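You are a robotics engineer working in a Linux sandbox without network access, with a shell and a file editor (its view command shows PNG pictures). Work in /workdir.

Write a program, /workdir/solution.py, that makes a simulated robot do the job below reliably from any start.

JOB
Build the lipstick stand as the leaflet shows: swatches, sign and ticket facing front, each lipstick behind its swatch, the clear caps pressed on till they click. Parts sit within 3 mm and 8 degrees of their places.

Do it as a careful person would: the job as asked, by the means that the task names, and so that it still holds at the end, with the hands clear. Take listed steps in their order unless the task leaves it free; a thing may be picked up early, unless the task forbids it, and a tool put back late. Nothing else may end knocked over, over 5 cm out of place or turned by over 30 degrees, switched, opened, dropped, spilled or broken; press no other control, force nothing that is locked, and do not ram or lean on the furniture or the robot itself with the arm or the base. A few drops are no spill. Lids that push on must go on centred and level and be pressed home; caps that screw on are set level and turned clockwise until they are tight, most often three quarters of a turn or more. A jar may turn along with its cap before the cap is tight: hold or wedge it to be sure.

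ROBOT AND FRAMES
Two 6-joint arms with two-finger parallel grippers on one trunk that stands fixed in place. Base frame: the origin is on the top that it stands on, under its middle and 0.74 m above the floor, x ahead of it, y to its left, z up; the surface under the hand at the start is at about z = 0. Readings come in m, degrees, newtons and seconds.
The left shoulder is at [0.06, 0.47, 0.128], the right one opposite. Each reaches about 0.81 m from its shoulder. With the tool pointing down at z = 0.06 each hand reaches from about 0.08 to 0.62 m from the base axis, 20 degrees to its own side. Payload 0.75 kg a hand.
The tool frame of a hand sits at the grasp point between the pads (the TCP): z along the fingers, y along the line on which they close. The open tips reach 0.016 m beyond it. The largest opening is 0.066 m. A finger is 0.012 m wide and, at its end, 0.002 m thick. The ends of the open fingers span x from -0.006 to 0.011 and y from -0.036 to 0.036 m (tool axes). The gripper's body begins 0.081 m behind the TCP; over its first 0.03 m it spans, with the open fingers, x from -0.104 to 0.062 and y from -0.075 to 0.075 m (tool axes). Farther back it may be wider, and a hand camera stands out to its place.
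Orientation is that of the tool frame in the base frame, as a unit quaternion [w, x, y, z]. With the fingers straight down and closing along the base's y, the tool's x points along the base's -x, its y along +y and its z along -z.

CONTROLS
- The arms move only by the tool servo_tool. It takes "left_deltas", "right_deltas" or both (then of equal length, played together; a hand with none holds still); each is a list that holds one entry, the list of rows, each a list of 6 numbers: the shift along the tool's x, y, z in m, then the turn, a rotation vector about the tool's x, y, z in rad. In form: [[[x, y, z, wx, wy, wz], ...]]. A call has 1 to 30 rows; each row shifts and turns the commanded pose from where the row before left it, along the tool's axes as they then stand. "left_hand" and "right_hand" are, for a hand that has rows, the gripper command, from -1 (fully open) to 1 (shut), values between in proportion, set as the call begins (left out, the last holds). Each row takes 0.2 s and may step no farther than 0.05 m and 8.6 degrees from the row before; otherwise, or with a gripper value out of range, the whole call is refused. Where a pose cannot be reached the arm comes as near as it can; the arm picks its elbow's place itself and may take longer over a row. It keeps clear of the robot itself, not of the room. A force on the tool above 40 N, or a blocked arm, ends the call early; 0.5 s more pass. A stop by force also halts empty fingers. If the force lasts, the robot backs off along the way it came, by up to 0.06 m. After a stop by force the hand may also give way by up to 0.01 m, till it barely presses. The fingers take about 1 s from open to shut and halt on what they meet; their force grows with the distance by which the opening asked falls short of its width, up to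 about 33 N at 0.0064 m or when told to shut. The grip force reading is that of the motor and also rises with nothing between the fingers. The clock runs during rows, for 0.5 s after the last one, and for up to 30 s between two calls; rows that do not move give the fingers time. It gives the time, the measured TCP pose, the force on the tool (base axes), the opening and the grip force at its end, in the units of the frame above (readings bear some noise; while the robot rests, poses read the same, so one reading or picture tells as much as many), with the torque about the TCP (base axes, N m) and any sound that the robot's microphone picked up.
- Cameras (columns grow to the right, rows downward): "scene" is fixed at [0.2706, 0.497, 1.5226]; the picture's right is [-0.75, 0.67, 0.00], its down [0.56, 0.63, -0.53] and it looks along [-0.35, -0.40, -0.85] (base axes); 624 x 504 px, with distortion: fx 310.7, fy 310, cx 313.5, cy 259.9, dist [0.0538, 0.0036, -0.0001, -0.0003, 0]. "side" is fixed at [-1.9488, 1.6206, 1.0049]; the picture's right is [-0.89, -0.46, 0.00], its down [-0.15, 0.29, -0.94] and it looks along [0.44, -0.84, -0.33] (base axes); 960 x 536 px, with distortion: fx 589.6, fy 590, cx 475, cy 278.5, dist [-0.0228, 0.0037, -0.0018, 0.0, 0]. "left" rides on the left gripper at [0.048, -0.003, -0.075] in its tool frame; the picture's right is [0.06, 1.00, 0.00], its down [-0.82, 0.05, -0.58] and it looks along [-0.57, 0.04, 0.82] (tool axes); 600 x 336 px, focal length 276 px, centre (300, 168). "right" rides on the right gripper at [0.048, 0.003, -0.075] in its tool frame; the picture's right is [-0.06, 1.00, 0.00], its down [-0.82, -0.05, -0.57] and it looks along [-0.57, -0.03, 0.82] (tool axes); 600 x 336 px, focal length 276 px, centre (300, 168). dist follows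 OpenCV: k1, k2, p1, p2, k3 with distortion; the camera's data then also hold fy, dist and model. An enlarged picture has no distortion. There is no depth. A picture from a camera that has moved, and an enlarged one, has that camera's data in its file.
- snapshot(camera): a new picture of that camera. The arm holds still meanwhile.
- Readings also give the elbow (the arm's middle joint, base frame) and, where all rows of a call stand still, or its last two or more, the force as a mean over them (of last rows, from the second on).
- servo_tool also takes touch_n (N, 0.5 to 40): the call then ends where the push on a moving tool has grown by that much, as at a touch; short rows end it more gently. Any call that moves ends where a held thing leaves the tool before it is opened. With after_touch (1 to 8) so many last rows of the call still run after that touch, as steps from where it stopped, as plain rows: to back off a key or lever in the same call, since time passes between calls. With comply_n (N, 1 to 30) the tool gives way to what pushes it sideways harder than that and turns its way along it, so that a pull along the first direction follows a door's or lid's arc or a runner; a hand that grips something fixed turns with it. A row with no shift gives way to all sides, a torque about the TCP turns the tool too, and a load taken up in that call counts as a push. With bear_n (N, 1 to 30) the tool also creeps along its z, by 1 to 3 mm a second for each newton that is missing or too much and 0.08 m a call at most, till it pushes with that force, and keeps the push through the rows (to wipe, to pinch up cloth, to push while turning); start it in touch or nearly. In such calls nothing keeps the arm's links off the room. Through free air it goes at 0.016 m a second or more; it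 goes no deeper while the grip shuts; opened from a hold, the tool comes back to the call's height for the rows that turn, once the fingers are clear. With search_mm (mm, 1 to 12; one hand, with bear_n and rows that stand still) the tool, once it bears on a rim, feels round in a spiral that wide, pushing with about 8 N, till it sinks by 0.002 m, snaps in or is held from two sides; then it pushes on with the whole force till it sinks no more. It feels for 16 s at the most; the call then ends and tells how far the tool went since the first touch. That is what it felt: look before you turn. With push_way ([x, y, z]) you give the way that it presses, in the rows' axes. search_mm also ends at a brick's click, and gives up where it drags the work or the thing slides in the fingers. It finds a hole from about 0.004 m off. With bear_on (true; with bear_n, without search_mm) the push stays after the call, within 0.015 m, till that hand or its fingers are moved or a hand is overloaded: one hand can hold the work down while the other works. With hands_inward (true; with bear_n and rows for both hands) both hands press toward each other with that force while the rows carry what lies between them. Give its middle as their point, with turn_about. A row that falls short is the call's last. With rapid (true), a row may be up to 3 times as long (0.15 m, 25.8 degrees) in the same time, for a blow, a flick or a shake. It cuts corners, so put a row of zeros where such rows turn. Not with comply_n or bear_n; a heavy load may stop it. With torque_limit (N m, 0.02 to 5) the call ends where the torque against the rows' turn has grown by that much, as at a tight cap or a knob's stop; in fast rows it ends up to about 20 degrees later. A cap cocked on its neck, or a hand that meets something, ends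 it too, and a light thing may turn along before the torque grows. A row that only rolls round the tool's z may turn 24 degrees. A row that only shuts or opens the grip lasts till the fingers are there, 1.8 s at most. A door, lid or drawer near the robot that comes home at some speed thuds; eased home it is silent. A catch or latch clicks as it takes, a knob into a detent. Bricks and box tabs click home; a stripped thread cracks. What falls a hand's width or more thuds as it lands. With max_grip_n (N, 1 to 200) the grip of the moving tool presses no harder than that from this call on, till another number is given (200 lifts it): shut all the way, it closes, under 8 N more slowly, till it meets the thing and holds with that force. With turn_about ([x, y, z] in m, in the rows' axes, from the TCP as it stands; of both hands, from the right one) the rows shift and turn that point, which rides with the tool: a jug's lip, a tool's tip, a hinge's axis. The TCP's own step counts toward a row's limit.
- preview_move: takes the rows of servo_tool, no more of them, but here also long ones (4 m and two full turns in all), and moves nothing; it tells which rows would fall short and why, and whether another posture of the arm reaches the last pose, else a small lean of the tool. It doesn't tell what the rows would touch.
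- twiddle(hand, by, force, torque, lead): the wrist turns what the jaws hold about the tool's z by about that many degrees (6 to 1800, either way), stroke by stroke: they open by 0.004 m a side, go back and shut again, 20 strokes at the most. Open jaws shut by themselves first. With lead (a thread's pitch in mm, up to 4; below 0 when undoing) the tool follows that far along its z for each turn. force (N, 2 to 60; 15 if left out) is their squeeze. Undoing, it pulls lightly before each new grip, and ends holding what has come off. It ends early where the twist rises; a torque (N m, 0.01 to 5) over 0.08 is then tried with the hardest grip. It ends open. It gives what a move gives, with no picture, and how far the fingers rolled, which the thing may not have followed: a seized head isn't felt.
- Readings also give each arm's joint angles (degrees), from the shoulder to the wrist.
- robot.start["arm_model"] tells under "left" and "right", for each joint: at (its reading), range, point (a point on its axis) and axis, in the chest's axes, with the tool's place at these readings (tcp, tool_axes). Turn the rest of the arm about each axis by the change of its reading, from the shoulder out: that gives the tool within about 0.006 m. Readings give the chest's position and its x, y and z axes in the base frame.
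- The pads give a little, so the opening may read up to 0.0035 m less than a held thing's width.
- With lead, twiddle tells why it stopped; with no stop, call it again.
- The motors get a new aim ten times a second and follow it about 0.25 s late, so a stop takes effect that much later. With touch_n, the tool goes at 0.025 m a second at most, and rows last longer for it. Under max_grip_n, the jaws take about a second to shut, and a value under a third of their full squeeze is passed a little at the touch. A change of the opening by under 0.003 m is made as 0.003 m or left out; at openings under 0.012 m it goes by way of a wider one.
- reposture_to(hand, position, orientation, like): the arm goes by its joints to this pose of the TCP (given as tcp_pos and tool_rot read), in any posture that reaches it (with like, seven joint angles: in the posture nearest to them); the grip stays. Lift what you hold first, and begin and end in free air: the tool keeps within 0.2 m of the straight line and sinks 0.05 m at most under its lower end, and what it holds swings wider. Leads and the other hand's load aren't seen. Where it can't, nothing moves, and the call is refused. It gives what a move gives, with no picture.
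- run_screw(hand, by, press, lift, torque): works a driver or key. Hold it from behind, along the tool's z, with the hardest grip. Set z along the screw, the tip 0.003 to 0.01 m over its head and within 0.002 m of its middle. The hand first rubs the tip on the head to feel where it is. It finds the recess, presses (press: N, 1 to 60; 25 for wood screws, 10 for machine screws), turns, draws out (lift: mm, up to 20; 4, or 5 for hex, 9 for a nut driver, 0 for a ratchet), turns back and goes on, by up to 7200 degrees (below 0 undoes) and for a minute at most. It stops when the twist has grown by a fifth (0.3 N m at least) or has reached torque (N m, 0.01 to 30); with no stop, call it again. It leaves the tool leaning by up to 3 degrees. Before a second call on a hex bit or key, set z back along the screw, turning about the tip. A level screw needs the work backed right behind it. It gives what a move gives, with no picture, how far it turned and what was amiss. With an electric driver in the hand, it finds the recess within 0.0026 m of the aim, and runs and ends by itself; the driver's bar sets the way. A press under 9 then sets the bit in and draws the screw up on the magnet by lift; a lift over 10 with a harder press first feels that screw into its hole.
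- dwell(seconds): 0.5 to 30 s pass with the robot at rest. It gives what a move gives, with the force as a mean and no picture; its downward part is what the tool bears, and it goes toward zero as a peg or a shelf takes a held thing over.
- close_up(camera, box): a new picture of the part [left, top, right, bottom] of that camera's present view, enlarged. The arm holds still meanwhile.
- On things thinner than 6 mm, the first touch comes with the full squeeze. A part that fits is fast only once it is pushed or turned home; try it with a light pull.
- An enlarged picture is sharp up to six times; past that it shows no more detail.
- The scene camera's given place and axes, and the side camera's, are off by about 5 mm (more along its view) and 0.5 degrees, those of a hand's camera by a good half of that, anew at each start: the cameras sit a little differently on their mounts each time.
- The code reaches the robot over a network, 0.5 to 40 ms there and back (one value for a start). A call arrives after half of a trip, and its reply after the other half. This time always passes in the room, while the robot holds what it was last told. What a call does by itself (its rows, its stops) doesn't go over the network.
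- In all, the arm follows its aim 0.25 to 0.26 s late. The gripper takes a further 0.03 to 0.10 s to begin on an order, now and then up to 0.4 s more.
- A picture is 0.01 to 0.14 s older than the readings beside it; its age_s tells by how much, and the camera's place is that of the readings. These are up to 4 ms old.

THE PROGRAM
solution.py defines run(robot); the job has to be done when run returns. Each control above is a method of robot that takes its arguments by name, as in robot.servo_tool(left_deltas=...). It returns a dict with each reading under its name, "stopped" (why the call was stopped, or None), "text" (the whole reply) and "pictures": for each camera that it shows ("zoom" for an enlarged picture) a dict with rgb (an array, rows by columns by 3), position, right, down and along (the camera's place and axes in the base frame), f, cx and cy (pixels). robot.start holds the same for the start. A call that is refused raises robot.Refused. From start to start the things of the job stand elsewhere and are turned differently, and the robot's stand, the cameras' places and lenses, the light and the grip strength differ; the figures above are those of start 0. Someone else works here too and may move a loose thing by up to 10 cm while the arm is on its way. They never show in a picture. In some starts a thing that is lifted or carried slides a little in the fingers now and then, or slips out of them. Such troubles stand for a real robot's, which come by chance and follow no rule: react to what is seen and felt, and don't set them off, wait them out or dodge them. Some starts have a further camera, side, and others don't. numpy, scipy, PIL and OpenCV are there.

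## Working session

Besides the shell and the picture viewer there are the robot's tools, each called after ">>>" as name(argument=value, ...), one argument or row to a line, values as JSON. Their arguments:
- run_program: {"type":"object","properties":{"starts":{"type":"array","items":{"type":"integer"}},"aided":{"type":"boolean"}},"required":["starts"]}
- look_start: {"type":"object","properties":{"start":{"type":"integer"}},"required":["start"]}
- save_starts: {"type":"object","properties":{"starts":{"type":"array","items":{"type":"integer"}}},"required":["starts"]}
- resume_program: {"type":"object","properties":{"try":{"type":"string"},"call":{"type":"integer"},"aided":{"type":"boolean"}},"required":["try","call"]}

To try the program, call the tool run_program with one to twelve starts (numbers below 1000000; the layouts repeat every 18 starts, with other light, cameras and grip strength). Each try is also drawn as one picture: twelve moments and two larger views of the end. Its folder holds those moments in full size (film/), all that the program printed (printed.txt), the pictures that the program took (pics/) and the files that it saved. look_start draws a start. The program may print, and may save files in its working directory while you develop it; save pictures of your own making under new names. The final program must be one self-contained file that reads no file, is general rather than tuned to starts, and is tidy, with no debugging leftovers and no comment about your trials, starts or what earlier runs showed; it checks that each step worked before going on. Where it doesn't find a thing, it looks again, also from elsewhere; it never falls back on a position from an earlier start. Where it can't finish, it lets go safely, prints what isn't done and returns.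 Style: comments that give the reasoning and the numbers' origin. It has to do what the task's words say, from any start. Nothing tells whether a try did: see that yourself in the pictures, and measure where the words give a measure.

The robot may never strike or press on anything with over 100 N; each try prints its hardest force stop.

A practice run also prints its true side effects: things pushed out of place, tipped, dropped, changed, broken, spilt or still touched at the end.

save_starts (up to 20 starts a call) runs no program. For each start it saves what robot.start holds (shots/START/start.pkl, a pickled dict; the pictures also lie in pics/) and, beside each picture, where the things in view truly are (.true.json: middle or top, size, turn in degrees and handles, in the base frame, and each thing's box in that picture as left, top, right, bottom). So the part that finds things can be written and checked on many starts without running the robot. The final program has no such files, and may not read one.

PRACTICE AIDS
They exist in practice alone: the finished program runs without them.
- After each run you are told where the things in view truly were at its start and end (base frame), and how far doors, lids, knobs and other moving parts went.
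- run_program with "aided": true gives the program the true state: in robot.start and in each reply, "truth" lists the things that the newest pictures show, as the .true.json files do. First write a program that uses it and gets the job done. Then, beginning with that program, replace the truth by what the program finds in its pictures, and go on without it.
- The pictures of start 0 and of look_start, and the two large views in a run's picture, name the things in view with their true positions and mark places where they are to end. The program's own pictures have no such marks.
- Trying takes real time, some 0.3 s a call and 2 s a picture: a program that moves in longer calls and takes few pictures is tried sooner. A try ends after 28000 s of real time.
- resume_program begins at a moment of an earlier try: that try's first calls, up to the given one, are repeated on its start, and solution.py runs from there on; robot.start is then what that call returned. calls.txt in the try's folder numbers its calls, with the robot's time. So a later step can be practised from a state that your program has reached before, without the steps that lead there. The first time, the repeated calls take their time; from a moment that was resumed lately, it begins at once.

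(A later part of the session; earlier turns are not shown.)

```bash
cd /workdir && cat src/c_filter.py
```

```text
# ----------------------------------------------------------------------------------------------
# The filter: what is known of the arms' errors and the parts' poses
# ----------------------------------------------------------------------------------------------
def spread(shift_mm, turn_degrees):
    """Standard deviations of a pose, as six numbers."""
    return np.r_[np.ones(3) * shift_mm * MM, np.radians(np.ones(3) * turn_degrees)]


class Filter:
    """One covariance over blocks of unknowns; each block keeps its own estimate and takes steps."""

    def __init__(self):
        self.P = np.zeros((0, 0))
        self.blocks = []

    def add(self, block, sigma):
        n, k = len(self.P), len(sigma)
        block.index = slice(n, n + k)
        self.P = np.pad(self.P, (0, k))
        self.blocks.append(block)
        self.forget(block.index, sigma)

    def forget(self, index, sigma):
        self.P[index, :] = self.P[:, index] = 0
        self.P[index, index] = np.diag(np.square(sigma))

    def columns(self, index, values):
        W = np.zeros((6, len(self.P)))
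        W[:, index] = values
        return W

    def step(self, dx):
        for block in self.blocks:
            block.step(dx[block.index])

    def whiten(self, W):
        """For a motion W dx: L and K with motion = L z and dx = K z, z being standard normal."""
        values, vectors = np.linalg.eigh(W @ self.P @ W.T)
        root = np.sqrt(np.maximum(values, 1e-14))
        return vectors * root, self.P @ W.T @ vectors / root

    def narrow(self, K, information):
        self.P -= K @ (np.eye(6) - inv(np.eye(6) + information)) @ K.T
        self.P = (self.P + self.P.T) / 2

    def between(self, a, b):
        """The covariance of one frame's pose against another's, as a twist."""
        W = a.motion() - b.motion()
        return W @ self.P @ W.T

    def save(self):
        return self.P.copy(), [(block, dict(vars(block))) for block in self.blocks]

    def restore(self, saved):
        self.P, self.blocks = saved[0].copy(), [block for block, _ in saved[1]]
        for block, state in saved[1]:
            vars(block).update(state)


def doubt(covariance, points):
    """The largest level standard deviation among points, for a twist's covariance or a stack of them."""
    J = point_motion(np.eye(6), points)[:, :2]
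    return np.sqrt(np.einsum("pai,...ij,paj->...p", J, covariance, J).max(-1))


class Frame:
    """A pose that rides on a parent: a part on the table, on the stand or in a hand, or a camera."""

    def __init__(self, filter_, local, sigma, parent=None):
        self.filter, self.local, self.parent = filter_, local, parent
        filter_.add(self, sigma)

    def step(self, dx):
        if dx.any():
            self.local = self.local @ nudge(dx)

    def pose(self):
        return self.local if self.parent is None else self.parent.pose() @ self.local

    def motion(self):
        """How the frame moves with each unknown of the filter."""
        W = self.filter.columns(self.index, twists(self.pose()))
        return W if self.parent is None else W + self.parent.motion()

    def put(self, local, sigma, parent=None):
        """Starts the estimate afresh."""
        self.local, self.parent = local, parent
        self.filter.forget(self.index, sigma)

    def loosen(self, sigma, about=None):
        """Allows for a small unseen move, along the frame's own axes or those of another pose."""
        A = np.diag(sigma) if about is None else np.linalg.solve(twists(self.pose()), twists(about)) * sigma
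        self.filter.P[self.index, self.index] += A @ A.T

    def hand_to(self, parent, relabel=np.eye(4)):
        """Lets the frame ride on another parent, keeping what is known of its place. A part that
        looks alike when turned may have its axes relabelled by such a turn."""
        world, W = self.pose() @ relabel, self.motion()
        if parent is not None:
            W = W - parent.motion()
        F = np.eye(len(self.filter.P))
        F[self.index] = np.linalg.solve(twists(world), W)
        self.filter.P = F @ self.filter.P @ F.T
        self.local, self.parent = (world if parent is None else inv(parent.pose()) @ world), parent


class Part(Frame):
    """A part of the stand. Below the height sunk it is hidden in the rack that it comes in."""

    def __init__(self, filter_, stock):
        super().__init__(filter_, pose(), np.zeros(6))
        self.stock, self.name, self.shape = stock, stock.name, stock.shape
        self.sunk, self.pictures, self.colours, self.taken_from = -1.0, [], None, None


def tool_reading(reply, hand):
    return pose(reply[hand + "_tcp_pos"], Rotation.from_quat(np.roll(reply[hand + "_tool_rot"], -1)).as_matrix())


def camera_reading(data):
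    return rigid(data["position"], [data["right"], data["down"], data["along"]])


class Tool:
    """The true pose of a hand. It differs from the reading as if each joint's zero were off by
    degrees and the shoulder by millimetres; what is left, the slop, changes as the joints turn."""
    ZERO, SLOP = np.array([1.5, 1.5, 1.5, 3.0, 2.0, 5.0]), np.full(6, 0.06)

    def __init__(self, filter_, hand, start):
        self.filter, self.hand, self.errors = filter_, hand, np.zeros(12)
        self.q, self.width = inverse(SHOULDER[hand], tool_reading(start, hand)), start[hand + "_width"]
        filter_.add(self, np.r_[self.ZERO, self.SLOP])
        self.stand = Frame(filter_, SHOULDER[hand], spread(5, 0.5))
        self.lens = start["pictures"][hand]
        self.mount = inv(tool_reading(start, hand)) @ camera_reading(start["pictures"][hand])
        self.camera = Frame(filter_, self.mount, spread((2.5, 2.5, 4.5), 0.4), self)

    def step(self, dx):
        self.errors = self.errors + dx

    def true_joints(self, q=None):
        return (self.q if q is None else q) + self.errors[:6] + self.errors[6:]

    def pose(self, q=None):
        return forward(self.stand.local, self.true_joints(q))

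    def motion(self, q=None):
        J = joint_twists(self.stand.local, self.true_joints(q))
        return self.filter.columns(self.index, np.hstack([J, J])) + self.stand.motion()

    def joints_for(self, M):
        """What the motors read when the tool truly has that pose."""
        return inverse(self.stand.local, M) - self.true_joints(0)

    def note(self, reading):
        q = inverse(SHOULDER[self.hand], reading)
        keep = np.exp(-np.abs(q - self.q) / 10)
        P, slop = self.filter.P, slice(self.index.stop - 6, self.index.stop)
        P[slop] *= keep[:, None]
        P[:, slop] *= keep
        P[slop, slop] += np.diag(self.SLOP ** 2 * (1 - keep ** 2))
        self.q, self.errors = q, self.errors * np.r_[np.ones(6), keep]


# ----------------------------------------------------------------------------------------------
# Fitting edges to a picture
# ----------------------------------------------------------------------------------------------
def in_sight(eyes, points, edges, part, solids):
    """Which edge samples of a part no solid hides. Solids are triples of owner, shape and pose."""
    free = points[..., 2] > part.sunk
    for owner, shape, M in solids:
        if not shape.clear:
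            back = inv(M)
            hidden = shape.hides(place(back, eyes), place(back, points), -0.3 * MM if owner is part else MM)
            free &= ~hidden | ((edges[:, KIND] == HOLE) & (owner is part))
    return free


FAINT = 0.02  # the change of log brightness per pixel at a clear cap's outline


class Picture:
    """A picture of a hand camera. Its pose follows what the filter learns later about the arm."""

    def __init__(self, data, tool, fixed_solids=()):
        self.rgb = data["rgb"].astype(np.float32)
        self.f, self.centre = data["f"], np.array([data["cx"], data["cy"]])
        self.size = np.array(self.rgb.shape[1::-1])
        self.tool, self.q, self.width, self.fixed_solids = tool, tool.q, tool.width, list(fixed_solids)
        self.mask_fingers()

    def mask_fingers(self):
        self.fingers = np.zeros(self.rgb.shape[:2], np.uint8)
        for piece in finger_pieces(self.width):
            hull = cv2.convexHull(self.project(piece, self.tool.camera.local).astype(np.int32))
            cv2.fillConvexPoly(self.fingers, hull, 1)
        self.fingers = cv2.dilate(self.fingers, np.ones((2 * int(self.f / 110) + 3,) * 2, np.uint8))

    def white(self):
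        """The colour of the pale table, which fills most of a picture."""
        room = self.rgb[::4, ::4][self.fingers[::4, ::4] == 0]
        return np.median(room[room.sum(1) >= np.median(room.sum(1))], 0)

    def pose(self):
        return self.tool.pose(self.q) @ self.tool.camera.local

    def motion(self):
        return self.tool.motion(self.q) + self.tool.filter.columns(self.tool.camera.index, twists(self.pose()))

    def project(self, points, camera=None):
        Y = place(inv(self.pose() if camera is None else camera), points)
        return self.f * Y[..., :2] / np.maximum(Y[..., 2:], 0.01) + self.centre

    def lookup(self, image, pixels, outside=0):
        """The image's values at a table of pixel places."""
        p = np.clip(pixels - 0.5, -9, 9999).astype(np.float32)
        return cv2.remap(image, p[..., 0], p[..., 1], cv2.INTER_LINEAR, borderValue=(outside,) * 3)

    def shows(self, pixels):
        """Which of a table of pixel places are inside the picture and clear of the fingers."""
        return self.lookup(self.fingers, pixels, 1) == 0

    def grain(self, blur):
        """How the edges within about that many pixels run, as the cosine and sine of twice their
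        angle, so that edges of all ways cancel; and, as a third layer, where the room is in view."""
        smooth = cv2.GaussianBlur(np.log(self.rgb + 40), (0, 0), 0.8)
        smooth = 2 * smooth - smooth.mean(-1, keepdims=True)  # a change of hue counts twice
        dx, dy = (cv2.Sobel(smooth, -1, *way, scale=1 / 8) for way in ((1, 0), (0, 1)))
        power = (dx * dx + dy * dy).mean(-1, keepdims=True)
        ridge = (power / cv2.dilate(power + 1e-9, np.ones((3, 3)))[..., None]) ** 2
        ways = np.dstack([(dx * dx - dy * dy).mean(-1), (2 * dx * dy).mean(-1)]) * ridge / (power + FAINT ** 2)
        free = (self.fingers == 0)[..., None]
        ways = cv2.GaussianBlur(ways * free, (0, 0), blur) * 2 * blur
        return np.dstack([ways / np.sqrt(1 + (ways ** 2).sum(-1, keepdims=True)), free])

    def edge_strength(self, pixels, normals, kinds, reach):
        """Across each edge sample: offsets, the contrast there, and how much it counts as that edge."""
        offsets = np.arange(-reach - 1, reach + 1.1, 0.5)
        line = pixels[:, None] + offsets[:, None] * normals[:, None]
        along = (normals[:, ::-1] * [1, -1])[:, None]
        colour = np.mean([self.lookup(self.rgb, line + k * along) for k in (-2, -1, 0, 1, 2)], 0)
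        change = colour[:, 4:] - colour[:, :-4]
        grey = change.mean(-1)
        contrast = np.sqrt(grey ** 2 + 2 * ((change - grey[..., None]) ** 2).mean(-1))
        contrast = np.where((kinds == DARK)[:, None], grey, np.where((kinds == HOLE)[:, None], -grey, contrast))
        # Noise and shading grow with the brightness, so contrast counts relative to it.
        relative = np.maximum(contrast, 0) / (0.05 * np.minimum(colour[:, 4:], colour[:, :-4]).mean(-1) + 2)
        peak = np.zeros_like(contrast, bool)
        peak[:, 1:-1] = (contrast[:, 1:-1] >= contrast[:, :-2]) & (contrast[:, 1:-1] > contrast[:, 2:])
        inside = ((line > 3) & (line < self.size - 3)).all(-1)[:, 2:-2]
        return offsets[2:-2], contrast, peak * inside * relative ** 2 / (relative ** 2 + 2), line[:, 2:-2]


class EdgeFit:
    """Fits the edges of a part, or of the camera's own fingers, to one picture, within what the
    filter holds possible."""

    def __init__(self, picture, frame, solids=()):
        self.picture, self.frame, self.filter = picture, frame, frame.filter
        self.own_fingers = frame is picture.tool
        M, eye = frame.pose(), picture.pose()[:3, 3]
        if self.own_fingers:
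            self.samples = finger_shape(picture.width).edges
        else:
            edges = frame.shape.edges.copy()
            edges[:, POINT], facing, crease = frame.shape.seen_from(place(inv(M), eye), edges)
            edges[crease, KIND] = CREASE
            points = place(M, edges[:, POINT])
            facing &= picture.shows(picture.project(points)[None])[0]
            if facing.any():
                facing &= in_sight(eye, points, edges, frame, [*solids, *picture.fixed_solids])
            self.samples = edges[facing]
        self.outline = self.samples[:, KIND] != CREASE
        self.seen, self.support, self.z = self.outline.sum() >= 12, 0.0, np.zeros(6)

    def linearise(self):
        """Pixels and outward normals of the samples, and their shift in pixels per unit of z."""
        picture, s, M = self.picture, self.samples, self.frame.pose()
        C = picture.pose()
        X = place(M, s[:, POINT])
        pixels = picture.project(X, C)
        tangent = unit(picture.project(X + 1e-4 * s[:, TANGENT] @ M[:3, :3].T, C) - pixels)
        normals = tangent[:, ::-1] * [1, -1]
        Y = place(inv(C), X)
        self.scale = picture.f / Y[:, 2]
        grad = (self.scale[:, None] * np.c_[normals, -(normals * Y[:, :2]).sum(1) / Y[:, 2]]) @ C[:3, :3].T
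        out = (s[:, FACE2] + s[:, FACE1] * (s[:, KIND, None] != HOLE)) @ M[:3, :3].T
        sign = np.where((grad * out).sum(1) < 0, -1.0, 1.0)[:, None]
        return pixels, normals * sign, np.hstack([grad, np.cross(X, grad)]) * sign @ self.L

    def profiles(self, reach):
        pixels, normals, J = self.linearise()
        offsets, contrast, merit, line = self.picture.edge_strength(pixels, normals, self.samples[:, KIND], reach)
        if not self.own_fingers:
            merit = merit * self.picture.shows(line)
        return J, offsets, contrast, merit.astype(np.float32)

    def move_to(self, z):
        self.filter.step(self.K @ (z - self.z))
        self.z = z

    def search(self):
        """Finds the pose at which most outline samples meet an edge, by ever closer random draws."""
        wander = norm(self.linearise()[2], axis=1).max()
        reach = int(np.clip(3.5 * wander, 3, 80))
        J, offsets, _, merit = self.profiles(reach)
        keep = np.flatnonzero(self.outline)
        keep = keep[::len(keep) // 150 + 1]
        J, merit, rng = J[keep], merit[keep], np.random.default_rng(0)
        draws = self.z + rng.standard_normal((1500, 6)) * np.linspace(0, 1, 1500)[:, None] ** 0.5 * 1.6
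        blur = max(0.45 * min(wander, 20), 0.7)
        while True:
            bell = np.exp(-0.5 * (np.arange(-int(6 * blur), int(6 * blur) + 1) / (2 * blur)) ** 2)
            padded = np.pad(merit, ((0, 0), (len(bell) // 2,) * 2))
            near = functools.reduce(np.maximum, (b * padded[:, k:k + len(offsets)] for k, b in enumerate(bell)))
            near[:, [0, -1]] = 0
            at = np.clip(np.rint(2 * ((draws - self.z) @ J.T + reach)).astype(int), 0, len(offsets) - 1)
            score = near[np.arange(len(J)), at].mean(1) - 0.002 * (draws ** 2).sum(1)
            best = draws[np.argsort(-score)[:40]]
            if blur <= 0.7:
                return self.move_to(best[0])
            blur = max(0.75 * blur, 0.7)
            jitter = np.linalg.cholesky(inv(2 * np.eye(6) + J.T @ J / len(J) / blur ** 2 * 3))
            draws = np.vstack([best, np.repeat(best, 25, 0) + rng.standard_normal((1000, 6)) @ jitter.T])

    def refine(self, reach):
        """Least squares on the nearest edges; returns the information that they give on z."""
        J, offsets, contrast, merit = self.profiles(reach + 1)
        k = np.clip((merit * np.exp(-0.5 * (offsets / reach * 1.5) ** 2)).argmax(1), 1, len(offsets) - 2)
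        i = np.arange(len(k))
        a, b, c = contrast[i, k - 1], contrast[i, k], contrast[i, k + 1]
        found = offsets[k] + 0.25 * np.clip((a - c) / np.minimum(a - 2 * b + c, -1e-6), -2, 2)
        merit, numbers = merit[i, k], self.samples[:, NUMBER].astype(int)
        # The samples of one edge share an error (bevels, blur) of about 0.15 mm and 0.2 px.
        shared = (0.2 + 0.15 * MM * self.scale) * np.where(self.outline, 1, 2)
        variance = 0.3 ** 2 + np.bincount(numbers)[numbers] * shared ** 2
        width, z = shared + 0.15 * reach, self.z
        for _ in range(8):
            miss = found - J @ (z - self.z)
            weight = merit * (merit > 0.15) / variance / (1 + (miss / (1.5 * width)) ** 2) ** 2
            information = J.T @ (J * weight[:, None])
            z = z + np.linalg.solve(information + np.eye(6), J.T @ (weight * miss) - z)
        self.move_to(z)
        self.agrees = (np.abs(miss) < 2 * width) & (merit > 0.2)
        self.support = self.agrees[self.outline].mean()
        return information

    def run(self, least=0.5):
        """True, with the filter updated, if that share of the outline lies on edges."""
        if not self.seen:
            return False
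        saved = self.filter.save()
        self.L, self.K = self.filter.whiten(self.frame.motion() - self.picture.motion())
        self.search()
        for reach in (4, 2, 2):
            information = self.refine(int(reach * max(1, self.scale.mean() * 0.3 * MM)))
        if self.support < least or norm(self.z) > 6:
            self.filter.restore(saved)
            return False
        self.filter.narrow(self.K, information)
        return True
```

```bash
cd /workdir && cat src/d_motion.py src/e_cell.py
```

```text
# ----------------------------------------------------------------------------------------------
# Moving the arms
# ----------------------------------------------------------------------------------------------
class Stuck(Exception):
    """A step can't be done in the way that was tried."""


class Gone(Stuck):
    """A part isn't where it was."""

    def __init__(self, part):
        super().__init__(f"the {part.name} isn't where it was")
        self.part = part


FULLY_OPEN = 0.066
# On its way a hand keeps this far from everything, since it trails its aim by up to a centimetre,
# and this high over the table, where somebody may have moved a lipstick (68 mm).
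MARGIN, HEADROOM = 18 * MM, 80 * MM
LEVER = np.radians([0.5, 0.5, 0.4, 0.15, 0.22, 0.12])  # about how far a degree of each joint moves the hand
FOREARM_SHAPE = Shape().cylinder(36, -35, 300)
UPPER_ARM_SHAPE = Shape().cylinder(42, 0, 325).box((0, 90), (-35, 35), (270, 330))
PARK = {"left": pose((0.30, 0.45, 0.27), DOWN), "right": pose((0.33, -0.45, 0.29), DOWN)}


class Arm(Tool):
    """Takes a tool to true poses. A joint stops short of its aim by a sag under the arm's weight and
    by a play that friction leaves toward the side it came from; both are learnt as it moves."""
    # Measured in free air, in degrees: sag and added play for each kg m, and the play without load.
    SAG, DRAG = np.array([0, 1.15, 0.9, 5.0, 7.0, 0]), np.array([0, 0.95, 0.85, 0, 0, 0])
    PLAY = np.array([0.17, 0.03, 0.05, 0.13, 0.22, 0.16])
    # Every move also misses its aim at random, by about 0.4 mm and 0.08 degrees; per joint that is:
    JITTER = np.array([0.07, 0.12, 0.2, 0.12, 0.17, 0.14])
    GIVE = np.array([1.0, 0.22, 0.25, 1.0, 1.4, 3.0])  # degrees for each N m; 1.4 N a mm at the hand
    JOINT_SETS = np.array(list(itertools.product((False, True), repeat=6))[1:])

    def __init__(self, cell, hand):
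        super().__init__(cell.filter, hand, cell.robot.start)
        self.cell, self.held, self.held_width = cell, None, 0.0
        self.lag = np.tile([0.0, 1.0, 1.0], (6, 1))  # for each joint an offset, and shares of sag and play
        self.lag_doubt = np.tile(np.diag([0.1, 0.2, 0.2]) ** 2, (6, 1, 1))
        self.lose_track()

    @property
    def other(self):
        return next(arm for arm in self.cell.arms if arm is not self)

    def holds(self):
        """The fingers shut further as soon as a part is out of them."""
        return self.held is not None and self.width > 0.6 * self.held_width

    # -- clearance -----------------------------------------------------------------------------
    def solids(self):
        Rs, points, _ = links(self.stand.local, self.true_joints())
        return [(self, hand_shape(self.width), self.pose()), (self, FOREARM_SHAPE, pose(points[2], Rs[2])),
                (self, UPPER_ARM_SHAPE, pose(points[1], Rs[1]))]

    def clearance(self, Q, width=None, load=None, ignore=()):
        """For a stack of postures: the gap to everything else, and the height over the table.
        The load is given by points in the tool frame; left out, it is the held part."""
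        if load is None:
            load = place(self.held.local, self.held.shape.skin) if self.held else np.zeros((0, 3))
        Rs, joints, tcp = links(self.stand.local, self.true_joints(Q))
        fine = np.vstack([finger_points(self.width if width is None else width), load])
        forearm = [joints[2] + Rs[2][..., 2] * along for along in np.linspace(0, FOREARM, 9)]
        upper_arm = [joints[1] + Rs[1][..., 2] * along for along in (0.22, 0.26, UPPER_ARM)]
        points = np.concatenate([place(pose(tcp, Rs[5]), np.vstack([fine, HAND_BALLS[:, :3]])),
                                 np.stack(forearm + upper_arm, 1)], 1)
        radii = np.r_[np.zeros(len(fine)), HAND_BALLS[:, 3] + 4 * MM, [0.038] * 9, [0.027] * 3]
        gaps, lows, highs = np.full(len(Q), 0.05), points.min(1) - 0.07, points.max(1) + 0.07
        for _, shape, M in self.cell.solids(self, self.held or self, *ignore):
            corners, (low, high) = place(M, shape.corners), shape.bounds
            rows = np.flatnonzero(((corners.min(0) < highs) & (corners.max(0) > lows)).all(1))
            local = place(inv(M), points[rows])
            beyond = np.maximum(np.maximum(low - local, local - high), 0)
            row, column = np.nonzero(np.sqrt(dot(beyond, beyond)) <= np.maximum(gaps[rows, None], 0) + radii)
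            np.minimum.at(gaps, rows[row], shape.distance(local[row, column]) - radii[column])
        return gaps, (points[..., 2] - radii).min(1)

    def route(self, goal):
        """The shortest free chain of straight joint moves over a few sampled postures, or None.
        The margins shrink toward the two ends to what these have themselves."""
        ends = np.array([self.q, goal])
        tools, (end_gaps, end_heights) = self.pose(ends), self.clearance(ends)
        least_room = min(joint_room(ends).min(), 0) - 1

        def free(Q):
            M = self.pose(Q)[:, None]
            away = (norm((M - tools)[..., :3, 3] * [1, 1, 0.3], axis=-1)
                    + 0.05 * norm((M - tools)[..., :3, :3], axis=(-1, -2)))
            gaps, heights = self.clearance(Q)
            return ((gaps >= np.minimum(MARGIN, (end_gaps - 2 * MM + 0.3 * away).min(1)))
                    & (heights >= np.minimum(HEADROOM, (end_heights - 2 * MM + 0.6 * away).min(1)))
                    & (joint_room(Q) > least_room))

        steps = np.array([0.02, 0.04, 0.07, 0.11, 0.16, 0.22])
        backed = [M @ pose(-np.outer(steps[:4], UP)) for M in tools]
        lifted = self.joints_for(np.vstack([*backed, *(raised(M, steps) for M in tools)]))
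        drawn = (np.linspace(*lifted[[-8, -2]], 120)
                 + self.cell.rng.standard_normal((120, 6)) * [20, 14, 18, 20, 20, 30])
        nodes = np.vstack([ends, lifted[free(lifted)], drawn[free(drawn)][:40]])
        costs = norm((nodes[:, None] - nodes) * LEVER, axis=-1) + 0.03
        tested = set()
        while len(tested) < 250:
            before = dijkstra(costs, indices=0, return_predecessors=True)[1]
            if before[1] < 0:
                break
            chain = [1]
            while chain[0]:
                chain.insert(0, before[chain[0]])
            for a, b in zip(chain, chain[1:]):
                if (a, b) not in tested:
                    tested.add((a, b))
                    if not free(np.linspace(nodes[a], nodes[b], int(costs[a, b] / 0.01))).all():
                        costs[a, b] = costs[b, a] = 0
                        break
            else:
                return nodes[chain]
        return None

    # -- commands ------------------------------------------------------------------------------
    def lag_terms(self, q, side):
        moments = weight_moments(q)
        return np.c_[np.ones(6), self.SAG * moments, side * (self.PLAY + self.DRAG * np.abs(moments))]

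    def aim_for(self, q, side=0):
        """The aim that brings each joint to q, moving to that side; with no side, that keeps it there."""
        return q + (self.lag_terms(q, side) * self.lag).sum(1)

    def lose_track(self):
        """Rows count from the robot's own aim, which isn't told at the start or after a stop."""
        self.command, self.tracked = forward(SHOULDER[self.hand], self.q), False
        self.lag_doubt[:, 0, 0] += self.JITTER ** 2 * 9

    def regain_track(self):
        """Sets the aim outright, a little over where the hand is, once that is in free air."""
        if self.tracked or self.cell.explored and min(self.clearance(self.q[None])) < 0.02:
            return
        self.command = raised(forward(SHOULDER[self.hand], self.aim_for(self.q)), 5 * MM)
        quaternion = np.roll(Rotation.from_matrix(self.command[:3, :3]).as_quat(), 1)
        self.cell.call("reposture_to", hand=self.hand, position=self.command[:3, 3].tolist(),
                       orientation=quaternion.tolist(), like=self.cell.reply[self.hand + "_joint angles"])
        self.tracked = True

    def play_aims(self, aims, **options):
        """Sends the joints' aims as rows, none over 48 mm or 8.3 degrees (the limits are 50 and 8.6)."""
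        rows = []
        for aim in aims:
            target = forward(SHOULDER[self.hand], aim)
            step = step_of(inv(self.command) @ target)
            count = int(max(norm(step[:3]) / 0.048, np.degrees(norm(step[3:])) / 8.3)) + 1
            for left in range(count, 0, -1):
                row = step_of(inv(self.command) @ target) / left
                rows.append(row.tolist())
                self.command = self.command @ nudge(row)
        for k in range(0, len(rows), 30):
            reply = self.cell.call("servo_tool", **{self.hand + "_deltas": [rows[k:k + 30]]}, **options)
            if reply["stopped"]:
                self.lose_track()
                raise Stuck(f"the {self.hand} arm was stopped: {reply['stopped']}")
            if self.held and not self.holds():
                raise Stuck(f"the {self.held.name} slipped out of the fingers")

    def follow(self, postures, free=True, primed=False):
        """Goes through postures, aiming each joint beyond them by its lag. Primed, it first takes up
        the play, so that all joints start together. Only free air teaches anything about the lag."""
        start, q, side, aims = self.q, self.q, np.zeros(6), []
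        for posture in postures:
            moving = np.abs(posture - q) > 0.2 * self.JITTER
            side, q = np.where(moving, np.sign(posture - q), side), np.where(moving, posture, q)
            if primed and not aims:
                aims.append(self.aim_for(start, 0.8 * side))
            aims.append(self.aim_for(q, side))
        self.play_aims(aims)
        self.lag_doubt[:, 0, 0] += (self.JITTER * (0.15 + 2 * norm((q - start) * LEVER))) ** 2
        if free:
            self.learn_lag(side, np.abs(self.q - start) > 0.3 * self.JITTER)

    def learn_lag(self, side, moved):
        h = self.lag_terms(self.q, side)
        Ph = np.einsum("jab,jb->ja", self.lag_doubt, h)
        surprise = inverse(SHOULDER[self.hand], self.command) - self.aim_for(self.q, side)
        variance = np.maximum((Ph * h).sum(1) + self.JITTER ** 2, (surprise / 3) ** 2)
        gain = Ph * (moved * (side != 0) / variance)[:, None]
        self.lag = self.lag + gain * surprise[:, None]
        self.lag_doubt = self.lag_doubt - gain[:, :, None] * Ph[:, None]

    def travel(self, goal):
        """Goes to a posture round all that is known, the other arm making way if it has to."""
        self.regain_track()
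        chain = self.route(goal)
        if chain is None and not self.other.held:
            self.other.park()
            chain = self.route(goal)
        if chain is None:
            raise Stuck(f"the {self.hand} arm finds no free way")
        self.follow_chain(chain)

    def travel_to_any(self, goals):
        """Goes to the first of those postures that has a free way; False if none of the first few has."""
        self.regain_track()
        chain = next((chain for chain in map(self.route, goals[:6]) if chain is not None), None)
        if chain is not None:
            self.follow_chain(chain)
        return chain is not None

    def follow_chain(self, chain):
        postures = []
        for a, b in zip(chain, chain[1:]):  # each leg eases in and out, so that no corner is cut
            count = int(norm((b - a) * LEVER) / 0.03) + 2
            postures += [a + (b - a) * (1 - np.cos(np.pi * k / count)) / 2 for k in range(1, count + 1)]
        self.follow(postures)

    def park(self):
        goal = self.joints_for(PARK[self.hand])
        if np.abs(goal - self.q).max() > 5:
            self.travel(goal)

    def claim(self, tools):
        """Sends the other arm away if it is in the way of those poses."""
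        Q = self.joints_for(np.array(tools))
        if self.clearance(Q, ignore=[None, *self.cell.parts])[0].min() < MARGIN:
            self.other.park()

    def slide(self, M, free=True, pace=10 * MM):
        """Goes to a true pose in a straight line, at that pace for each row."""
        start = self.pose()
        step = step_of(inv(start) @ M)
        count = int(max(norm(step[:3]), 0.15 * norm(step[3:])) / pace) + 1
        self.follow([self.joints_for(start @ nudge(step * k / count)) for k in range(1, count + 1)], free, True)

    def swung(self, q, point, height):
        """That posture with a point of the tool brought to a height by the shoulder alone. Friction
        holds the other joints meanwhile, so this is the one move that has next to no jitter sideways."""
        at = place(self.pose(q), [point])
        rate = point_motion(joint_twists(self.stand.local, self.true_joints(q)), at)[0, 2, 1]
        return q + np.eye(6)[1] * (height - at[0, 2]) / rate

    def settle(self, goal, points, tolerance, free=True):
        """Corrects till points of the tool would pass within the tolerance of where the goal has them,
        on a swing of the shoulder. Each time only those joints move that gain more than they jitter."""
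        M, J = self.pose(goal), joint_twists(self.stand.local, self.true_joints(goal))
        V = point_motion(J, place(M, points))
        sideways = V[:, :2] - V[:, :2, 1, None] * (V[:, 2] / V[:, 2, 1, None])[:, None]
        A = np.vstack([sideways.reshape(-1, 6) / tolerance, V[:, 2] / (1.2 * MM), J[3:] / np.radians(1)])
        chosen = A * self.JOINT_SETS[:, None]
        jitter = ((chosen @ np.linalg.solve(J, twists(M) * spread(0.4, 0.08))) ** 2).sum((1, 2))
        for k in range(12 if free else 3):
            miss = A @ (goal - self.q)
            if np.abs(miss).max() < 1 + 0.06 * k:
                break
            steps = np.linalg.pinv(chosen) @ miss
            self.follow([self.q + steps[np.argmin(((miss - steps @ A.T) ** 2).sum(1) + 0.2 * jitter)]], free)

    def press(self, goal, point, newtons):
        """Stays in a posture while a point of the tool pushes straight down with about that force."""
        J = joint_twists(self.stand.local, self.true_joints(goal))
        torques = -newtons * np.degrees(point_motion(J, place(self.pose(goal), [point]))[0, 2])
        self.play_aims([self.aim_for(goal, np.tanh(torques / 0.2)) + self.GIVE * torques] * 2)

    def grip(self, width, **options):
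        """Opens to that width, or shuts; the command runs from 1 (shut) to -1 (fully open)."""
        command = 1 - 2 * min(width, FULLY_OPEN) / FULLY_OPEN
        self.cell.call("servo_tool", **{self.hand + "_deltas": [[[0.0] * 6]], self.hand + "_hand": command},
                       **options)

    def viewpoints(self, centres, distances, elevations, count=1500):
        """Random free postures that have one of the centres in the picture's half without fingers."""
        draw = functools.partial(self.cell.rng.uniform, size=count)
        level = np.array([[0.0, 0, 1], [1, 0, 0], [0, 1, 0]])  # looking along x; the picture is upside down
        R = turn(2, draw(0, 360)) @ turn(1, draw(*elevations)) @ level @ turn(2, draw(-25, 25))
        eyes = self.cell.rng.choice(np.atleast_2d(centres), count) - R[..., 2] * draw(*distances)[:, None]
        tools = pose(eyes, R @ turn(0, draw(-20, -8))) @ inv(self.camera.local)
        Q = self.joints_for(tools)
        Q = Q[joint_room(Q) > 4][:300]
        gaps, heights = self.clearance(Q)
        return Q[(gaps > MARGIN + 4 * MM) & (heights > HEADROOM)]

# ----------------------------------------------------------------------------------------------
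# The work cell: both arms, the parts and what stands around them
# ----------------------------------------------------------------------------------------------
def fixtures():
    """What never moves, roomily: the walls ahead and to the right, the two arms' feet, the mast
    that leans back between them, and the shop's things to the left of the work."""
    foot = Shape().cylinder(110, 0, 30).cylinder(75, 0, 180)
    return [(None, Shape().box((690, 900), (-900, 900), (0, 900)), pose()),
            (None, Shape().box((-900, 900), (-900, -575), (0, 900)), pose()),
            (None, Shape().box((170, 700), (440, 900), (0, 70)).box((440, 700), (460, 900), (0, 280)), pose()),
            (None, Shape().cylinder(62, 0, 125), pose()),
            (None, Shape().cylinder(40, 0, 700), pose((0, 0, 0.08), turn(1, -12))),
            *((None, foot, pose((*SHOULDER[hand][:2, 3], 0))) for hand in HANDS)]


LEAFLET = Shape().box((0, 60), (-480, 50), (0, 335))  # from its foot up; it leans back by over 30 degrees
UNEXPLORED = Shape().box((0, 600), (-560, 440), (0, 150))  # the racked panels stand 128 high


class Cell:
    def __init__(self, robot):
        self.robot, self.rng = robot, np.random.default_rng(0)
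        self.reply = {key: value for key, value in robot.start.items() if key != "pictures"}
        self.filter, self.parts, self.fixtures = Filter(), [], fixtures()
        self.leaflet_foot, self.explored, self.clicks = 0.44, False, 0
        self.arms = [Arm(self, hand) for hand in HANDS]

    def call(self, control, **arguments):
        reply = getattr(self.robot, control)(**arguments)
        self.clicks += "click" in reply["text"].lower()
        if "left_tcp_pos" in reply:
            self.reply = {key: value for key, value in reply.items() if key != "pictures"}
            for arm in self.arms:
                arm.note(tool_reading(reply, arm.hand))
                arm.width = reply[arm.hand + "_width"]
        return reply

    def part_solids(self):
        return [(part, part.shape, part.pose()) for part in self.parts]

    def leaflet(self, foot):
        return None, LEAFLET, pose((foot, 0, 0), turn(1, 30))

    def solids(self, *without):
        """All that an arm has to keep off, but for what those owners have."""
        solids = self.fixtures + [self.leaflet(self.leaflet_foot)]
        if not self.explored:
            solids = solids + [(None, UNEXPLORED, pose())]
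        solids += self.part_solids() + [s for arm in self.arms if arm not in without for s in arm.solids()]
        return [s for s in solids if s[0] not in without]

    def picture(self, arm, points=None, wander=0.0):
        """A picture of that hand's camera. Given points, it is enlarged to them, but only so far
        that what may lie off by the wander stays within the reach of an EdgeFit."""
        wide, box = Picture(arm.lens, arm), None
        if points is not None:
            pixels = np.clip(wide.project(points), 0, wide.size)
            blur = wide.f * wander / norm(points - wide.pose()[:3, 3], axis=1).min()
            share = max(((np.ptp(pixels, axis=0) + 16 + 6 * blur) / wide.size).max(), blur / 14, 1 / 4)
            if share < 0.85:
                half = share * wide.size / 2
                middle = np.clip((pixels.min(0) + pixels.max(0)) / 2, half, wide.size - half)
                box = np.rint(np.r_[middle - half, middle + half]).astype(int).tolist()
        reply = self.call("close_up", camera=arm.hand, box=box) if box else self.call("snapshot", camera=arm.hand)
        data = reply["pictures"]["zoom" if box else arm.hand]
        arm.note(camera_reading(data) @ inv(arm.mount))
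        return Picture(data, arm, arm.other.solids())

    def fit(self, picture, frame, least=0.5):
        fit = EdgeFit(picture, frame, self.part_solids())
        fit.passed = fit.run(least)
        if frame is picture.tool:
            picture.mask_fingers()
        return fit

    def track(self, picture, part, sigma, about=None):
        """Fits a part that has most likely stayed, but may have moved by some times sigma. Since
        a part that slid along its edges still fits in part, the wider guesses are always tried."""
        before, results = self.filter.save(), []
        for scale, handicap in ((0, 0), (1, 0.07), (3, 0.14)):
            self.filter.restore(before)
            part.loosen(scale * sigma, about)
            fit = self.fit(picture, part, 0.5 + handicap)
            results.append((fit.support - handicap if fit.passed else -scale, fit, self.filter.save()))
            if not fit.seen or fit.passed and fit.support > 0.9:
                break
        _, fit, after = max(results, key=lambda result: result[0])
        self.filter.restore(after if fit.passed else before)
        return fit

    def examine(self, arm, parts, points):
        """Fits those parts, in that order, to one picture of the points; returns the fits."""
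        wander = max(doubt(self.filter.between(part, arm.camera), points) for part in parts)
        picture = self.picture(arm, points, wander + MM)
        return [self.track(picture, part, *self.freedom(part)) for part in parts]

    def freedom(self, part):
        """How a part can move unseen: about the fingertips that hold it, or over what it stands on."""
        if part.parent in self.arms:
            return spread((2, 0.5, 2), (1, 4, 1.5)), part.parent.pose() @ pose(PINCH)
        if part.parent is None:
            return spread((2, 2, 0), (0, 0, 1.5)), pose(part.pose()[:3, 3])
        return spread(1, 1.5), None

    def promise(self, arm, Q, part, focus):
        """The information on a part's pose that each posture's picture of the focus would give."""
        cameras, wide = arm.pose(Q) @ arm.camera.local, Picture(arm.lens, arm)
        M, edges, eyes = part.pose(), part.shape.edges[::2], cameras[:, None, :3, 3]
        points, facing, crease = part.shape.seen_from(place(inv(M), eyes), edges)
        points, centre = place(M, points), focus.mean(0)
        seen = facing & wide.shows(wide.project(points, cameras))
        seen &= norm(points - centre, axis=-1) < norm(focus - centre, axis=1).max() + 15 * MM
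        seen &= in_sight(eyes, points, edges, part, self.part_solids() + arm.other.solids())
        across = unit(np.cross(points - eyes, edges[:, TANGENT] @ M[:3, :3].T))
        J = np.concatenate([across, np.cross(points, across)], -1)
        numbers = edges[:, NUMBER].astype(int)
        error = (0.15 * MM + 0.3 * norm(points - eyes, axis=-1) / (2 * wide.f)) * np.where(crease, 4, 1)
        return np.einsum("nk,nki,nkj->nij", seen / error ** 2 / (np.bincount(numbers)[numbers] + 2), J, J)

    def best_views(self, arm, part, against, points, focus, tried):
        """The postures whose pictures would best tell how a part's points stand against another
        frame. Directions that were tried count less, as their errors would only be repeated."""
        centre = focus.mean(0)
        extent = norm(focus - centre, axis=1).max()
        Q = arm.viewpoints(centre, (0.11 + 0.6 * extent, 0.2 + 1.2 * extent), (12, 70))
        Q = np.vstack([Q[:120], arm.q])
        A = twists(pose(centre))
        loose, arm_alone = (inv(A * spread(*s) ** 2 @ A.T) for s in ((20, 10), (0.7, 0.25)))
        host = self.promise(arm, Q, against, focus) if isinstance(against, Part) else 0
        view = inv(self.promise(arm, Q, part, focus) + loose) + inv(host + arm_alone)
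        known = self.filter.between(part, against) + A * spread(0.3, 0.2) ** 2 @ A.T
        cost = np.log(doubt(inv(inv(known) + inv(view)), points)) + 0.25 * norm((Q - arm.q) * LEVER, axis=1)
        sights = unit((arm.pose(Q) @ arm.camera.local)[:, :3, 3] - centre)
        for eye in tried:
            cost += 0.5 * np.exp(-(norm(sights - unit(eye - centre), axis=1) / 0.5) ** 2)
        return Q[np.argsort(cost)]
```

```bash
cd /workdir && cat src/f_find.py
```

```text
# ----------------------------------------------------------------------------------------------
# Finding the parts
# ----------------------------------------------------------------------------------------------
WORK_AREA = np.array([(0.0, -0.54), (0.50, 0.38)])  # the table within reach of the hands
MIDDLE = np.array([(0.17, -0.14), (0.41, 0.14)])  # where both hands reach, and so where the plinth has to be


def spots(area, pitch):
    """A grid of points on the table."""
    return np.stack(np.meshgrid(*(np.arange(*ends, pitch) for ends in area.T), 0), -1).reshape(-1, 3)


def lying(shape):
    """A round part on its side, with its middle over the origin."""
    radius, _, height = shape.bounds[1]
    return pose(radius * UP, turn(0, 90)) @ pose(-height / 2 * UP)


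def flat_patch(xs, y, zs):
    """Points on a face that looks to the front, and their normals."""
    points = MM * np.array([(x, y, z) for x in np.linspace(*xs, 15) for z in np.linspace(*zs, 3)])
    return points, np.tile([0.0, -1, 0], (len(points), 1))


def round_patch(radius, zs):
    normals = np.tile(turn(2, np.arange(0, 360, 20))[:, :, 0], (3, 1))
    return MM * (radius * normals + np.outer(np.repeat(np.linspace(*zs, 3), 18), UP)), normals


class Stock:
    """A kind of part as it comes: how many, how it may rest (a pose and a range of headings for
    each way), the patches that tell its colours, the range of their tint (how far their log colour
    is from the table's), and the face that is printed on one side only."""

    def __init__(self, name, shape, count, rests, patches=(), tint=None, face=None, racked=False):
        self.name, self.shape, self.count, self.rests = name, shape, count, rests
        self.patches, self.tint, self.face, self.racked = patches, tint, face, racked


HALF_TURN, FULL_TURN, ROUND = (-180, 0), (-180, 180), (0, 1)
# Large parts come first: they are the surest, and each one found corrects the arms' errors further.
STOCK = [Stock("plinth", PLINTH, 1, [(pose(), HALF_TURN)]),
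         Stock("bar", BAR, 2, [(pose(), HALF_TURN)], face=flat_patch((-70, 70), -19, (6, 10)),
               patches=[flat_patch((x - 11, x + 11), -19, (6, 10)) for x in (-HOLE_PITCH, 0, HOLE_PITCH)]),
         Stock("panel", PANEL, 2, [(pose(RACK_TOP * MM * UP), FULL_TURN)], racked=True),
         Stock("sign", SIGN, 1, [(pose(4 * MM * UP), HALF_TURN)], face=flat_patch((-60, 60), -1.5, (45, 65)),
               racked=True),
         Stock("ticket", TICKET, 1, [(pose(8 * MM * UP), HALF_TURN)], face=flat_patch((-26, 26), -1.5, (22, 28)),
               racked=True),
         Stock("cup", CUP, 2, [(pose(), ROUND), (lying(CUP), FULL_TURN)], [round_patch(17.8, (12, 32))]),
         # These two have much the same outline, but the palest lipstick's tint is 1.2 and a cap's 0.4.
         Stock("lipstick", LIPSTICK, 6, [(pose(), ROUND), (lying(LIPSTICK), FULL_TURN)],
               [round_patch(10, (10, 22))], tint=(0.8, 9)),
         Stock("cap", CAP, 6, [(pose(), ROUND), (lying(CAP), FULL_TURN)], [round_patch(10, (10, 30))], tint=(0, 0.8))]


def votes(picture, shape, edges, poses, blur):
    """For each of many poses: how much of those edges runs with the picture's grain, and how much
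    of them is in view. Poses farther off than 0.55 m show too small to count."""
    seen_as = (inv(picture.pose()) @ poses).astype(np.float32)
    middles = seen_as[:, :3, :3] @ np.mean(shape.bounds, 0) + seen_as[:, :3, 3]
    pixels = picture.project(middles, np.eye(4))
    near = np.flatnonzero((np.abs(pixels - picture.size / 2) < picture.size / 2 + 10).all(1)
                          & (dot(middles, middles) < 0.55 ** 2))
    result, edges = np.zeros((2, len(poses))), edges.astype(np.float32)
    for start in range(0, len(near), 2000):
        chunk = near[start:start + 2000]
        M = seen_as[chunk]
        points, facing, crease = shape.seen_from(-M[:, None, :3, 3] @ M[:, :3, :3], edges)
        Y, T = place(M, points), edges[:, TANGENT] @ np.swapaxes(M[:, :3, :3], 1, 2)
        slopes = Y[..., :2] / np.maximum(Y[..., 2:], 0.01)
        x, y = np.moveaxis(T[..., :2] - slopes * T[..., 2:], -1, 0)
        cos, sin, free = np.moveaxis(picture.lookup(picture.grain(blur), picture.f * slopes + picture.centre), -1, 0)
        weight = free * facing * np.where(crease, 0.3, 1)
        agreement = (cos * (y * y - x * x) - 2 * sin * x * y) / (x * x + y * y + 1e-9)
        result[:, chunk] = (weight * agreement).mean(1), weight.mean(1)
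    return result


class Finder(Cell):
    def __init__(self, robot):
        super().__init__(robot)
        self.missing = [Part(self.filter, stock) for stock in STOCK for _ in range(stock.count)]
        self.plinth = self.missing[0]

    def loose(self, shape=None):
        """The parts that are known to wait on the table or in the rack."""
        return [part for part in self.parts if part.parent is None and shape in (None, part.shape)]

    def free_arms(self, point):
        return sorted((arm for arm in self.arms if not arm.held), key=lambda arm: norm(arm.stand.local[:3, 3] - point))

    # -- looking round -------------------------------------------------------------------------
    def in_view(self, arm, Q, points, part=None):
        """Which points each posture's picture would show, and the way from each to the camera."""
        cameras, wide = arm.pose(Q) @ arm.camera.local, Picture(arm.lens, arm)
        eyes = cameras[:, None, :3, 3]
        seen = wide.shows(wide.project(points, cameras))
        for owner, shape, M in self.part_solids() + self.fixtures:
            if owner is not (part or self):
                seen &= ~shape.hides(place(inv(M), eyes), place(inv(M), points), 0)
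        return seen, eyes - points

    def coverage(self, arm, Q, points):
        """How well each posture's picture would show what stands on each point: fully up to 0.35 m away."""
        (foot, sights), (top, _) = (self.in_view(arm, Q, points + height * MM * UP) for height in (24, 50))
        return (foot & top) * np.clip((0.52 - norm(sights, axis=-1)) / 0.17, 0, 1)

    def sweep(self, arm, area, times, before=(), most=6):
        """Takes pictures, each from another side, till what the arm can see of an area has mostly
        been seen that many times."""
        points = spots(area, 0.03)
        points = points[(norm(points - arm.stand.local[:3, 3], axis=1) < 0.68) & (self.room(points) > 0)]
        taken = list(before)
        for _ in range(most * (len(points) > 0)):
            seen = sum((self.coverage(picture.tool, picture.q[None], points)[0] for picture in taken), 0 * points[:, 0])
            need = np.maximum(times - seen, 0)
            Q = arm.viewpoints(points, (0.24, 0.34), (40, 80))
            if not len(Q) or need.mean() < 0.12 * times:
                return
            gain = self.coverage(arm, Q, points) @ need ** 1.5
            eyes = (arm.pose(Q) @ arm.camera.local)[:, :3, 3]
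            for picture in taken:
                gain *= 1 - 0.7 * np.exp(-(norm(eyes - picture.pose()[:3, 3], axis=1) / 0.12) ** 2)
            if not arm.travel_to_any(Q[np.argsort(-gain / (1 + 0.4 * norm((Q - arm.q) * LEVER, axis=1)))]):
                return
            taken.append(self.picture(arm))
            yield taken[-1]

    def room(self, points):
        """How far points on the table are from all that is known to stand on it."""
        solids = self.fixtures + [self.leaflet(0.48)] + self.part_solids()
        return np.min([shape.distance(place(inv(M), points + 10 * MM * UP)) for _, shape, M in solids], 0)

    # -- recognising ---------------------------------------------------------------------------
    def candidates(self, stock, rest, headings, pictures, area):
        """The likeliest poses of a part in an area, with their scores. All places and headings are
        tried with a few edge samples against blurred pictures, and the best ever more closely."""
        shape, size = stock.shape, np.ptp(stock.shape.bounds, axis=0).max()
        edges = self.rng.permutation(shape.edges[place(rest, shape.edges[:, POINT])[:, 2] > stock.racked * 0.0185 - MM])
        pitch = 4 * MM + size / 40
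        swing = np.degrees(2.2 * pitch / size) if headings != ROUND else 1

        def poses(trials):
            return pose(trials * [1, 1, 0], turn(2, trials[:, 2])) @ rest

        def scores(trials, blur, samples):
            M = poses(trials)
            agreement, shown = sum(votes(picture, shape, edges[:samples], M, blur) for picture in pictures)
            return agreement / (shown + 0.5)  # which favours what several pictures show

        grid = spots(area, pitch)
        grid = grid[self.room(grid) > 5 * MM]
        if not len(grid):
            return []
        trials = np.array([grid + angle * UP for angle in np.arange(*headings, swing)])
        rough = np.ravel([scores(layer, 600 * pitch, 16) for layer in trials])
        trials = trials.reshape(-1, 3)[np.argsort(-rough)[:len(rough) // 30 + 50]]
        trials, peaks = trials[np.argsort(-scores(trials, 600 * pitch, 60))], []
        while len(trials) and len(peaks) < 12 + 2 * stock.count:
            peaks.append(trials[0])
            trials = trials[(np.abs(trials - trials[0]) > 2.5 * np.array([pitch, pitch, swing])).any(1)]
        for share in (0.6, 0.35, 0.2):
            trials = np.array(peaks)[:, None] + self.rng.standard_normal((40, 3)) * share * [pitch, pitch, swing]
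            fine = scores(trials.reshape(-1, 3), 2.5, 120).reshape(len(peaks), -1)
            peaks = trials[np.arange(len(peaks)), fine.argmax(1)]
        return sorted(zip(fine.max(1), poses(peaks)), key=lambda found: -found[0])

    def showing(self, part, pictures):
        """The pictures that show a part, those with most of its outline first."""
        amounts = [EdgeFit(picture, part, self.part_solids()).outline.sum() / norm((picture.pose() - part.pose())[:3, 3])
                   for picture in pictures]
        return [pictures[k] for k in np.argsort(amounts)[::-1][:8] if amounts[k] > 50]

    def verify(self, part, pictures):
        """Fits a part to the pictures in turn; the share of its outline in view that lies on edges."""
        fits = [self.fit(picture, part) for picture in pictures]
        return np.average([fit.support for fit in fits], weights=[fit.outline.sum() + 1 for fit in fits])

    def find(self, stock, pictures, area):
        """Looks in the pictures for the missing parts of a kind."""
        for rest, headings in stock.rests:
            wanted = [part for part in self.missing if part.stock is stock]
            for score, M in self.candidates(stock, rest, headings, pictures, area) if wanted else ():
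                middle = place(M, np.mean(stock.shape.bounds, 0)[None]) * [1, 1, 0]
                if wanted and score > 0.17 and self.room(middle) > 5 * MM and self.try_at(wanted[0], M, pictures):
                    self.missing.remove(wanted.pop(0))

    def try_at(self, part, M, pictures):
        """Takes a part as found at a pose if two or more pictures bear that out. The first fit may
        lock on to the wrong one of two like edges, so a middling result is tried in other orders."""
        stock, before = part.stock, self.filter.save()
        part.put(M, spread(stock.racked, 1.5 * stock.racked))  # what is racked leans a little
        part.loosen(spread((3, 3, 0.05), (0.02, 0.02, 1.5)) * (4 if part is self.plinth else 1), pose(M[:3, 3]))
        part.sunk = RACK_TOP * MM if stock.racked else -1.0
        part.pictures = pictures = self.showing(part, pictures)
        start, best = self.filter.save(), (0.55, before)
        if len(pictures) > 1 and (not stock.tint or stock.tint[0] < norm(self.colour(part, 0)) < stock.tint[1]):
            self.parts.append(part)
            for first in range(min(len(pictures), 3)):
                self.filter.restore(start)
                support = self.verify(part, pictures[first:] + pictures[:first])
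                best = max(best, (support, self.filter.save()), key=lambda result: result[0])
                if not 0.4 < support < 0.85:
                    break
            if best[1] is before:
                self.parts.remove(part)
        self.filter.restore(best[1])
        return part in self.parts

    def take_stock(self, area, pictures=(), rounds=3):
        """Looks over an area, strikes off the parts that aren't where they were and seeks all that
        are missing. While some still are, it looks again from other sides, then everywhere."""
        pictures = list(pictures)
        for k in range(rounds):
            fresh = []
            for arm in self.free_arms(np.r_[area.mean(0), 0]):
                for picture in self.sweep(arm, area, 3 + 1.5 * k, pictures + fresh):
                    fresh.append(picture)
                    self.fit(picture, self.plinth)
                arm.park()
            for part in self.loose():
                views = self.showing(part, fresh)
                if len(views) > 1 and self.verify(part, views) < 0.4:
                    self.strike_off(part)
            pictures += fresh
            for stock in STOCK:
                self.find(stock, pictures, area)
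            if not self.missing:
                return
            area = WORK_AREA if k else np.clip(area + [[-0.1], [0.1]], *WORK_AREA)

    def strike_off(self, part):
        self.parts.remove(part)
        self.missing.append(part)
        part.colours = None

    def survey(self):
        """Learns the arms' errors from their own fingers and from the plinth, then finds the rest."""
        for arm in self.arms:
            arm.regain_track()
        for arm in self.arms:
            arm.park()
            for width in (24 * MM, FULLY_OPEN):
                arm.grip(width)
                self.fit(self.picture(arm), arm, 0.4)
        pictures = []
        for arm in self.arms + self.arms:
            if self.plinth in self.missing or all(picture.tool is not arm for picture in pictures):
                fresh = list(self.sweep(arm, MIDDLE, 3, most=3))
                arm.park()
                if self.plinth in self.missing:
                    self.find(STOCK[0], fresh, MIDDLE)
                else:
                    self.verify(self.plinth, fresh)
                pictures += fresh * (self.plinth in self.parts)
        if self.plinth in self.missing:
            raise Stuck("the plinth is nowhere to be seen")
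        self.take_stock(WORK_AREA, pictures)
        # The leaflet stands behind the bars, which are 38 mm wide.
        self.leaflet_foot = max([self.leaflet_foot] + [bar.pose()[0, 3] + 35 * MM for bar in self.loose(BAR)])
        self.explored = True

    # -- colours -------------------------------------------------------------------------------
    def clarity(self, arm, Q, part, patch):
        """How well each posture's picture would show each point of a patch: 1 is head on from 0.3 m."""
        M = part.pose()
        seen, sights = self.in_view(arm, Q, place(M, patch[0]), part)
        return seen * np.maximum(dot(unit(sights), patch[1] @ M[:3, :3].T), 0) ** 2 * 0.09 / dot(sights, sights)

    def shades(self, part, patch):
        """A patch's log colours in the part's pictures, against the table's; their weights; and how
        much the pictures show of it, in the units of clarity."""
        points, pictures = place(part.pose(), patch[0]), part.pictures
        colours = [(p.lookup(p.rgb, p.project(points)[None])[0] + 8) / (p.white + 8) for p in pictures]
        weights = np.vstack([self.clarity(p.tool, p.q[None], part, patch) for p in pictures]) + 1e-9
        return np.log(np.vstack(colours)), weights.ravel(), weights.max(1).sum()

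    def colour(self, part, number):
        colours, weights, _ = self.shades(part, part.stock.patches[number])
        return np.quantile(colours, 0.5, axis=0, weights=weights, method="inverted_cdf")

    def read(self, part):
        """Settles which side of a part is its front, and reads its colours. Where the pictures so
        far show too little of a patch, a hand goes to look at it."""
        if part.stock.face is not None:
            back = pose(R=turn(2, 180))
            sides = [self.shades(part, [place(M, values) for values in part.stock.face]) for M in (pose(), back)]
            near, far = (np.cov(colours.T, aweights=weights).trace() for colours, weights, _ in sides)
            if min(shown for _, _, shown in sides) > 0.2 and far > 4 * near:  # print varies; a blank face doesn't
                part.hand_to(None, back)
        for patch, arm in itertools.product(part.stock.patches, self.free_arms(part.pose()[:3, 3])):
            if self.shades(part, patch)[2] < 0.5:
                Q = arm.viewpoints(place(part.pose(), patch[0]).mean(0), (0.17, 0.28), (25, 55))
                if len(Q) and arm.travel_to_any(Q[np.argsort(-self.clarity(arm, Q, part, patch).sum(1))]):
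                    picture = self.picture(arm)
                    if self.track(picture, part, *self.freedom(part)).passed:
                        part.pictures = [*part.pictures, picture]
        part.colours = np.array([self.colour(part, k) for k in range(len(part.stock.patches))])
```

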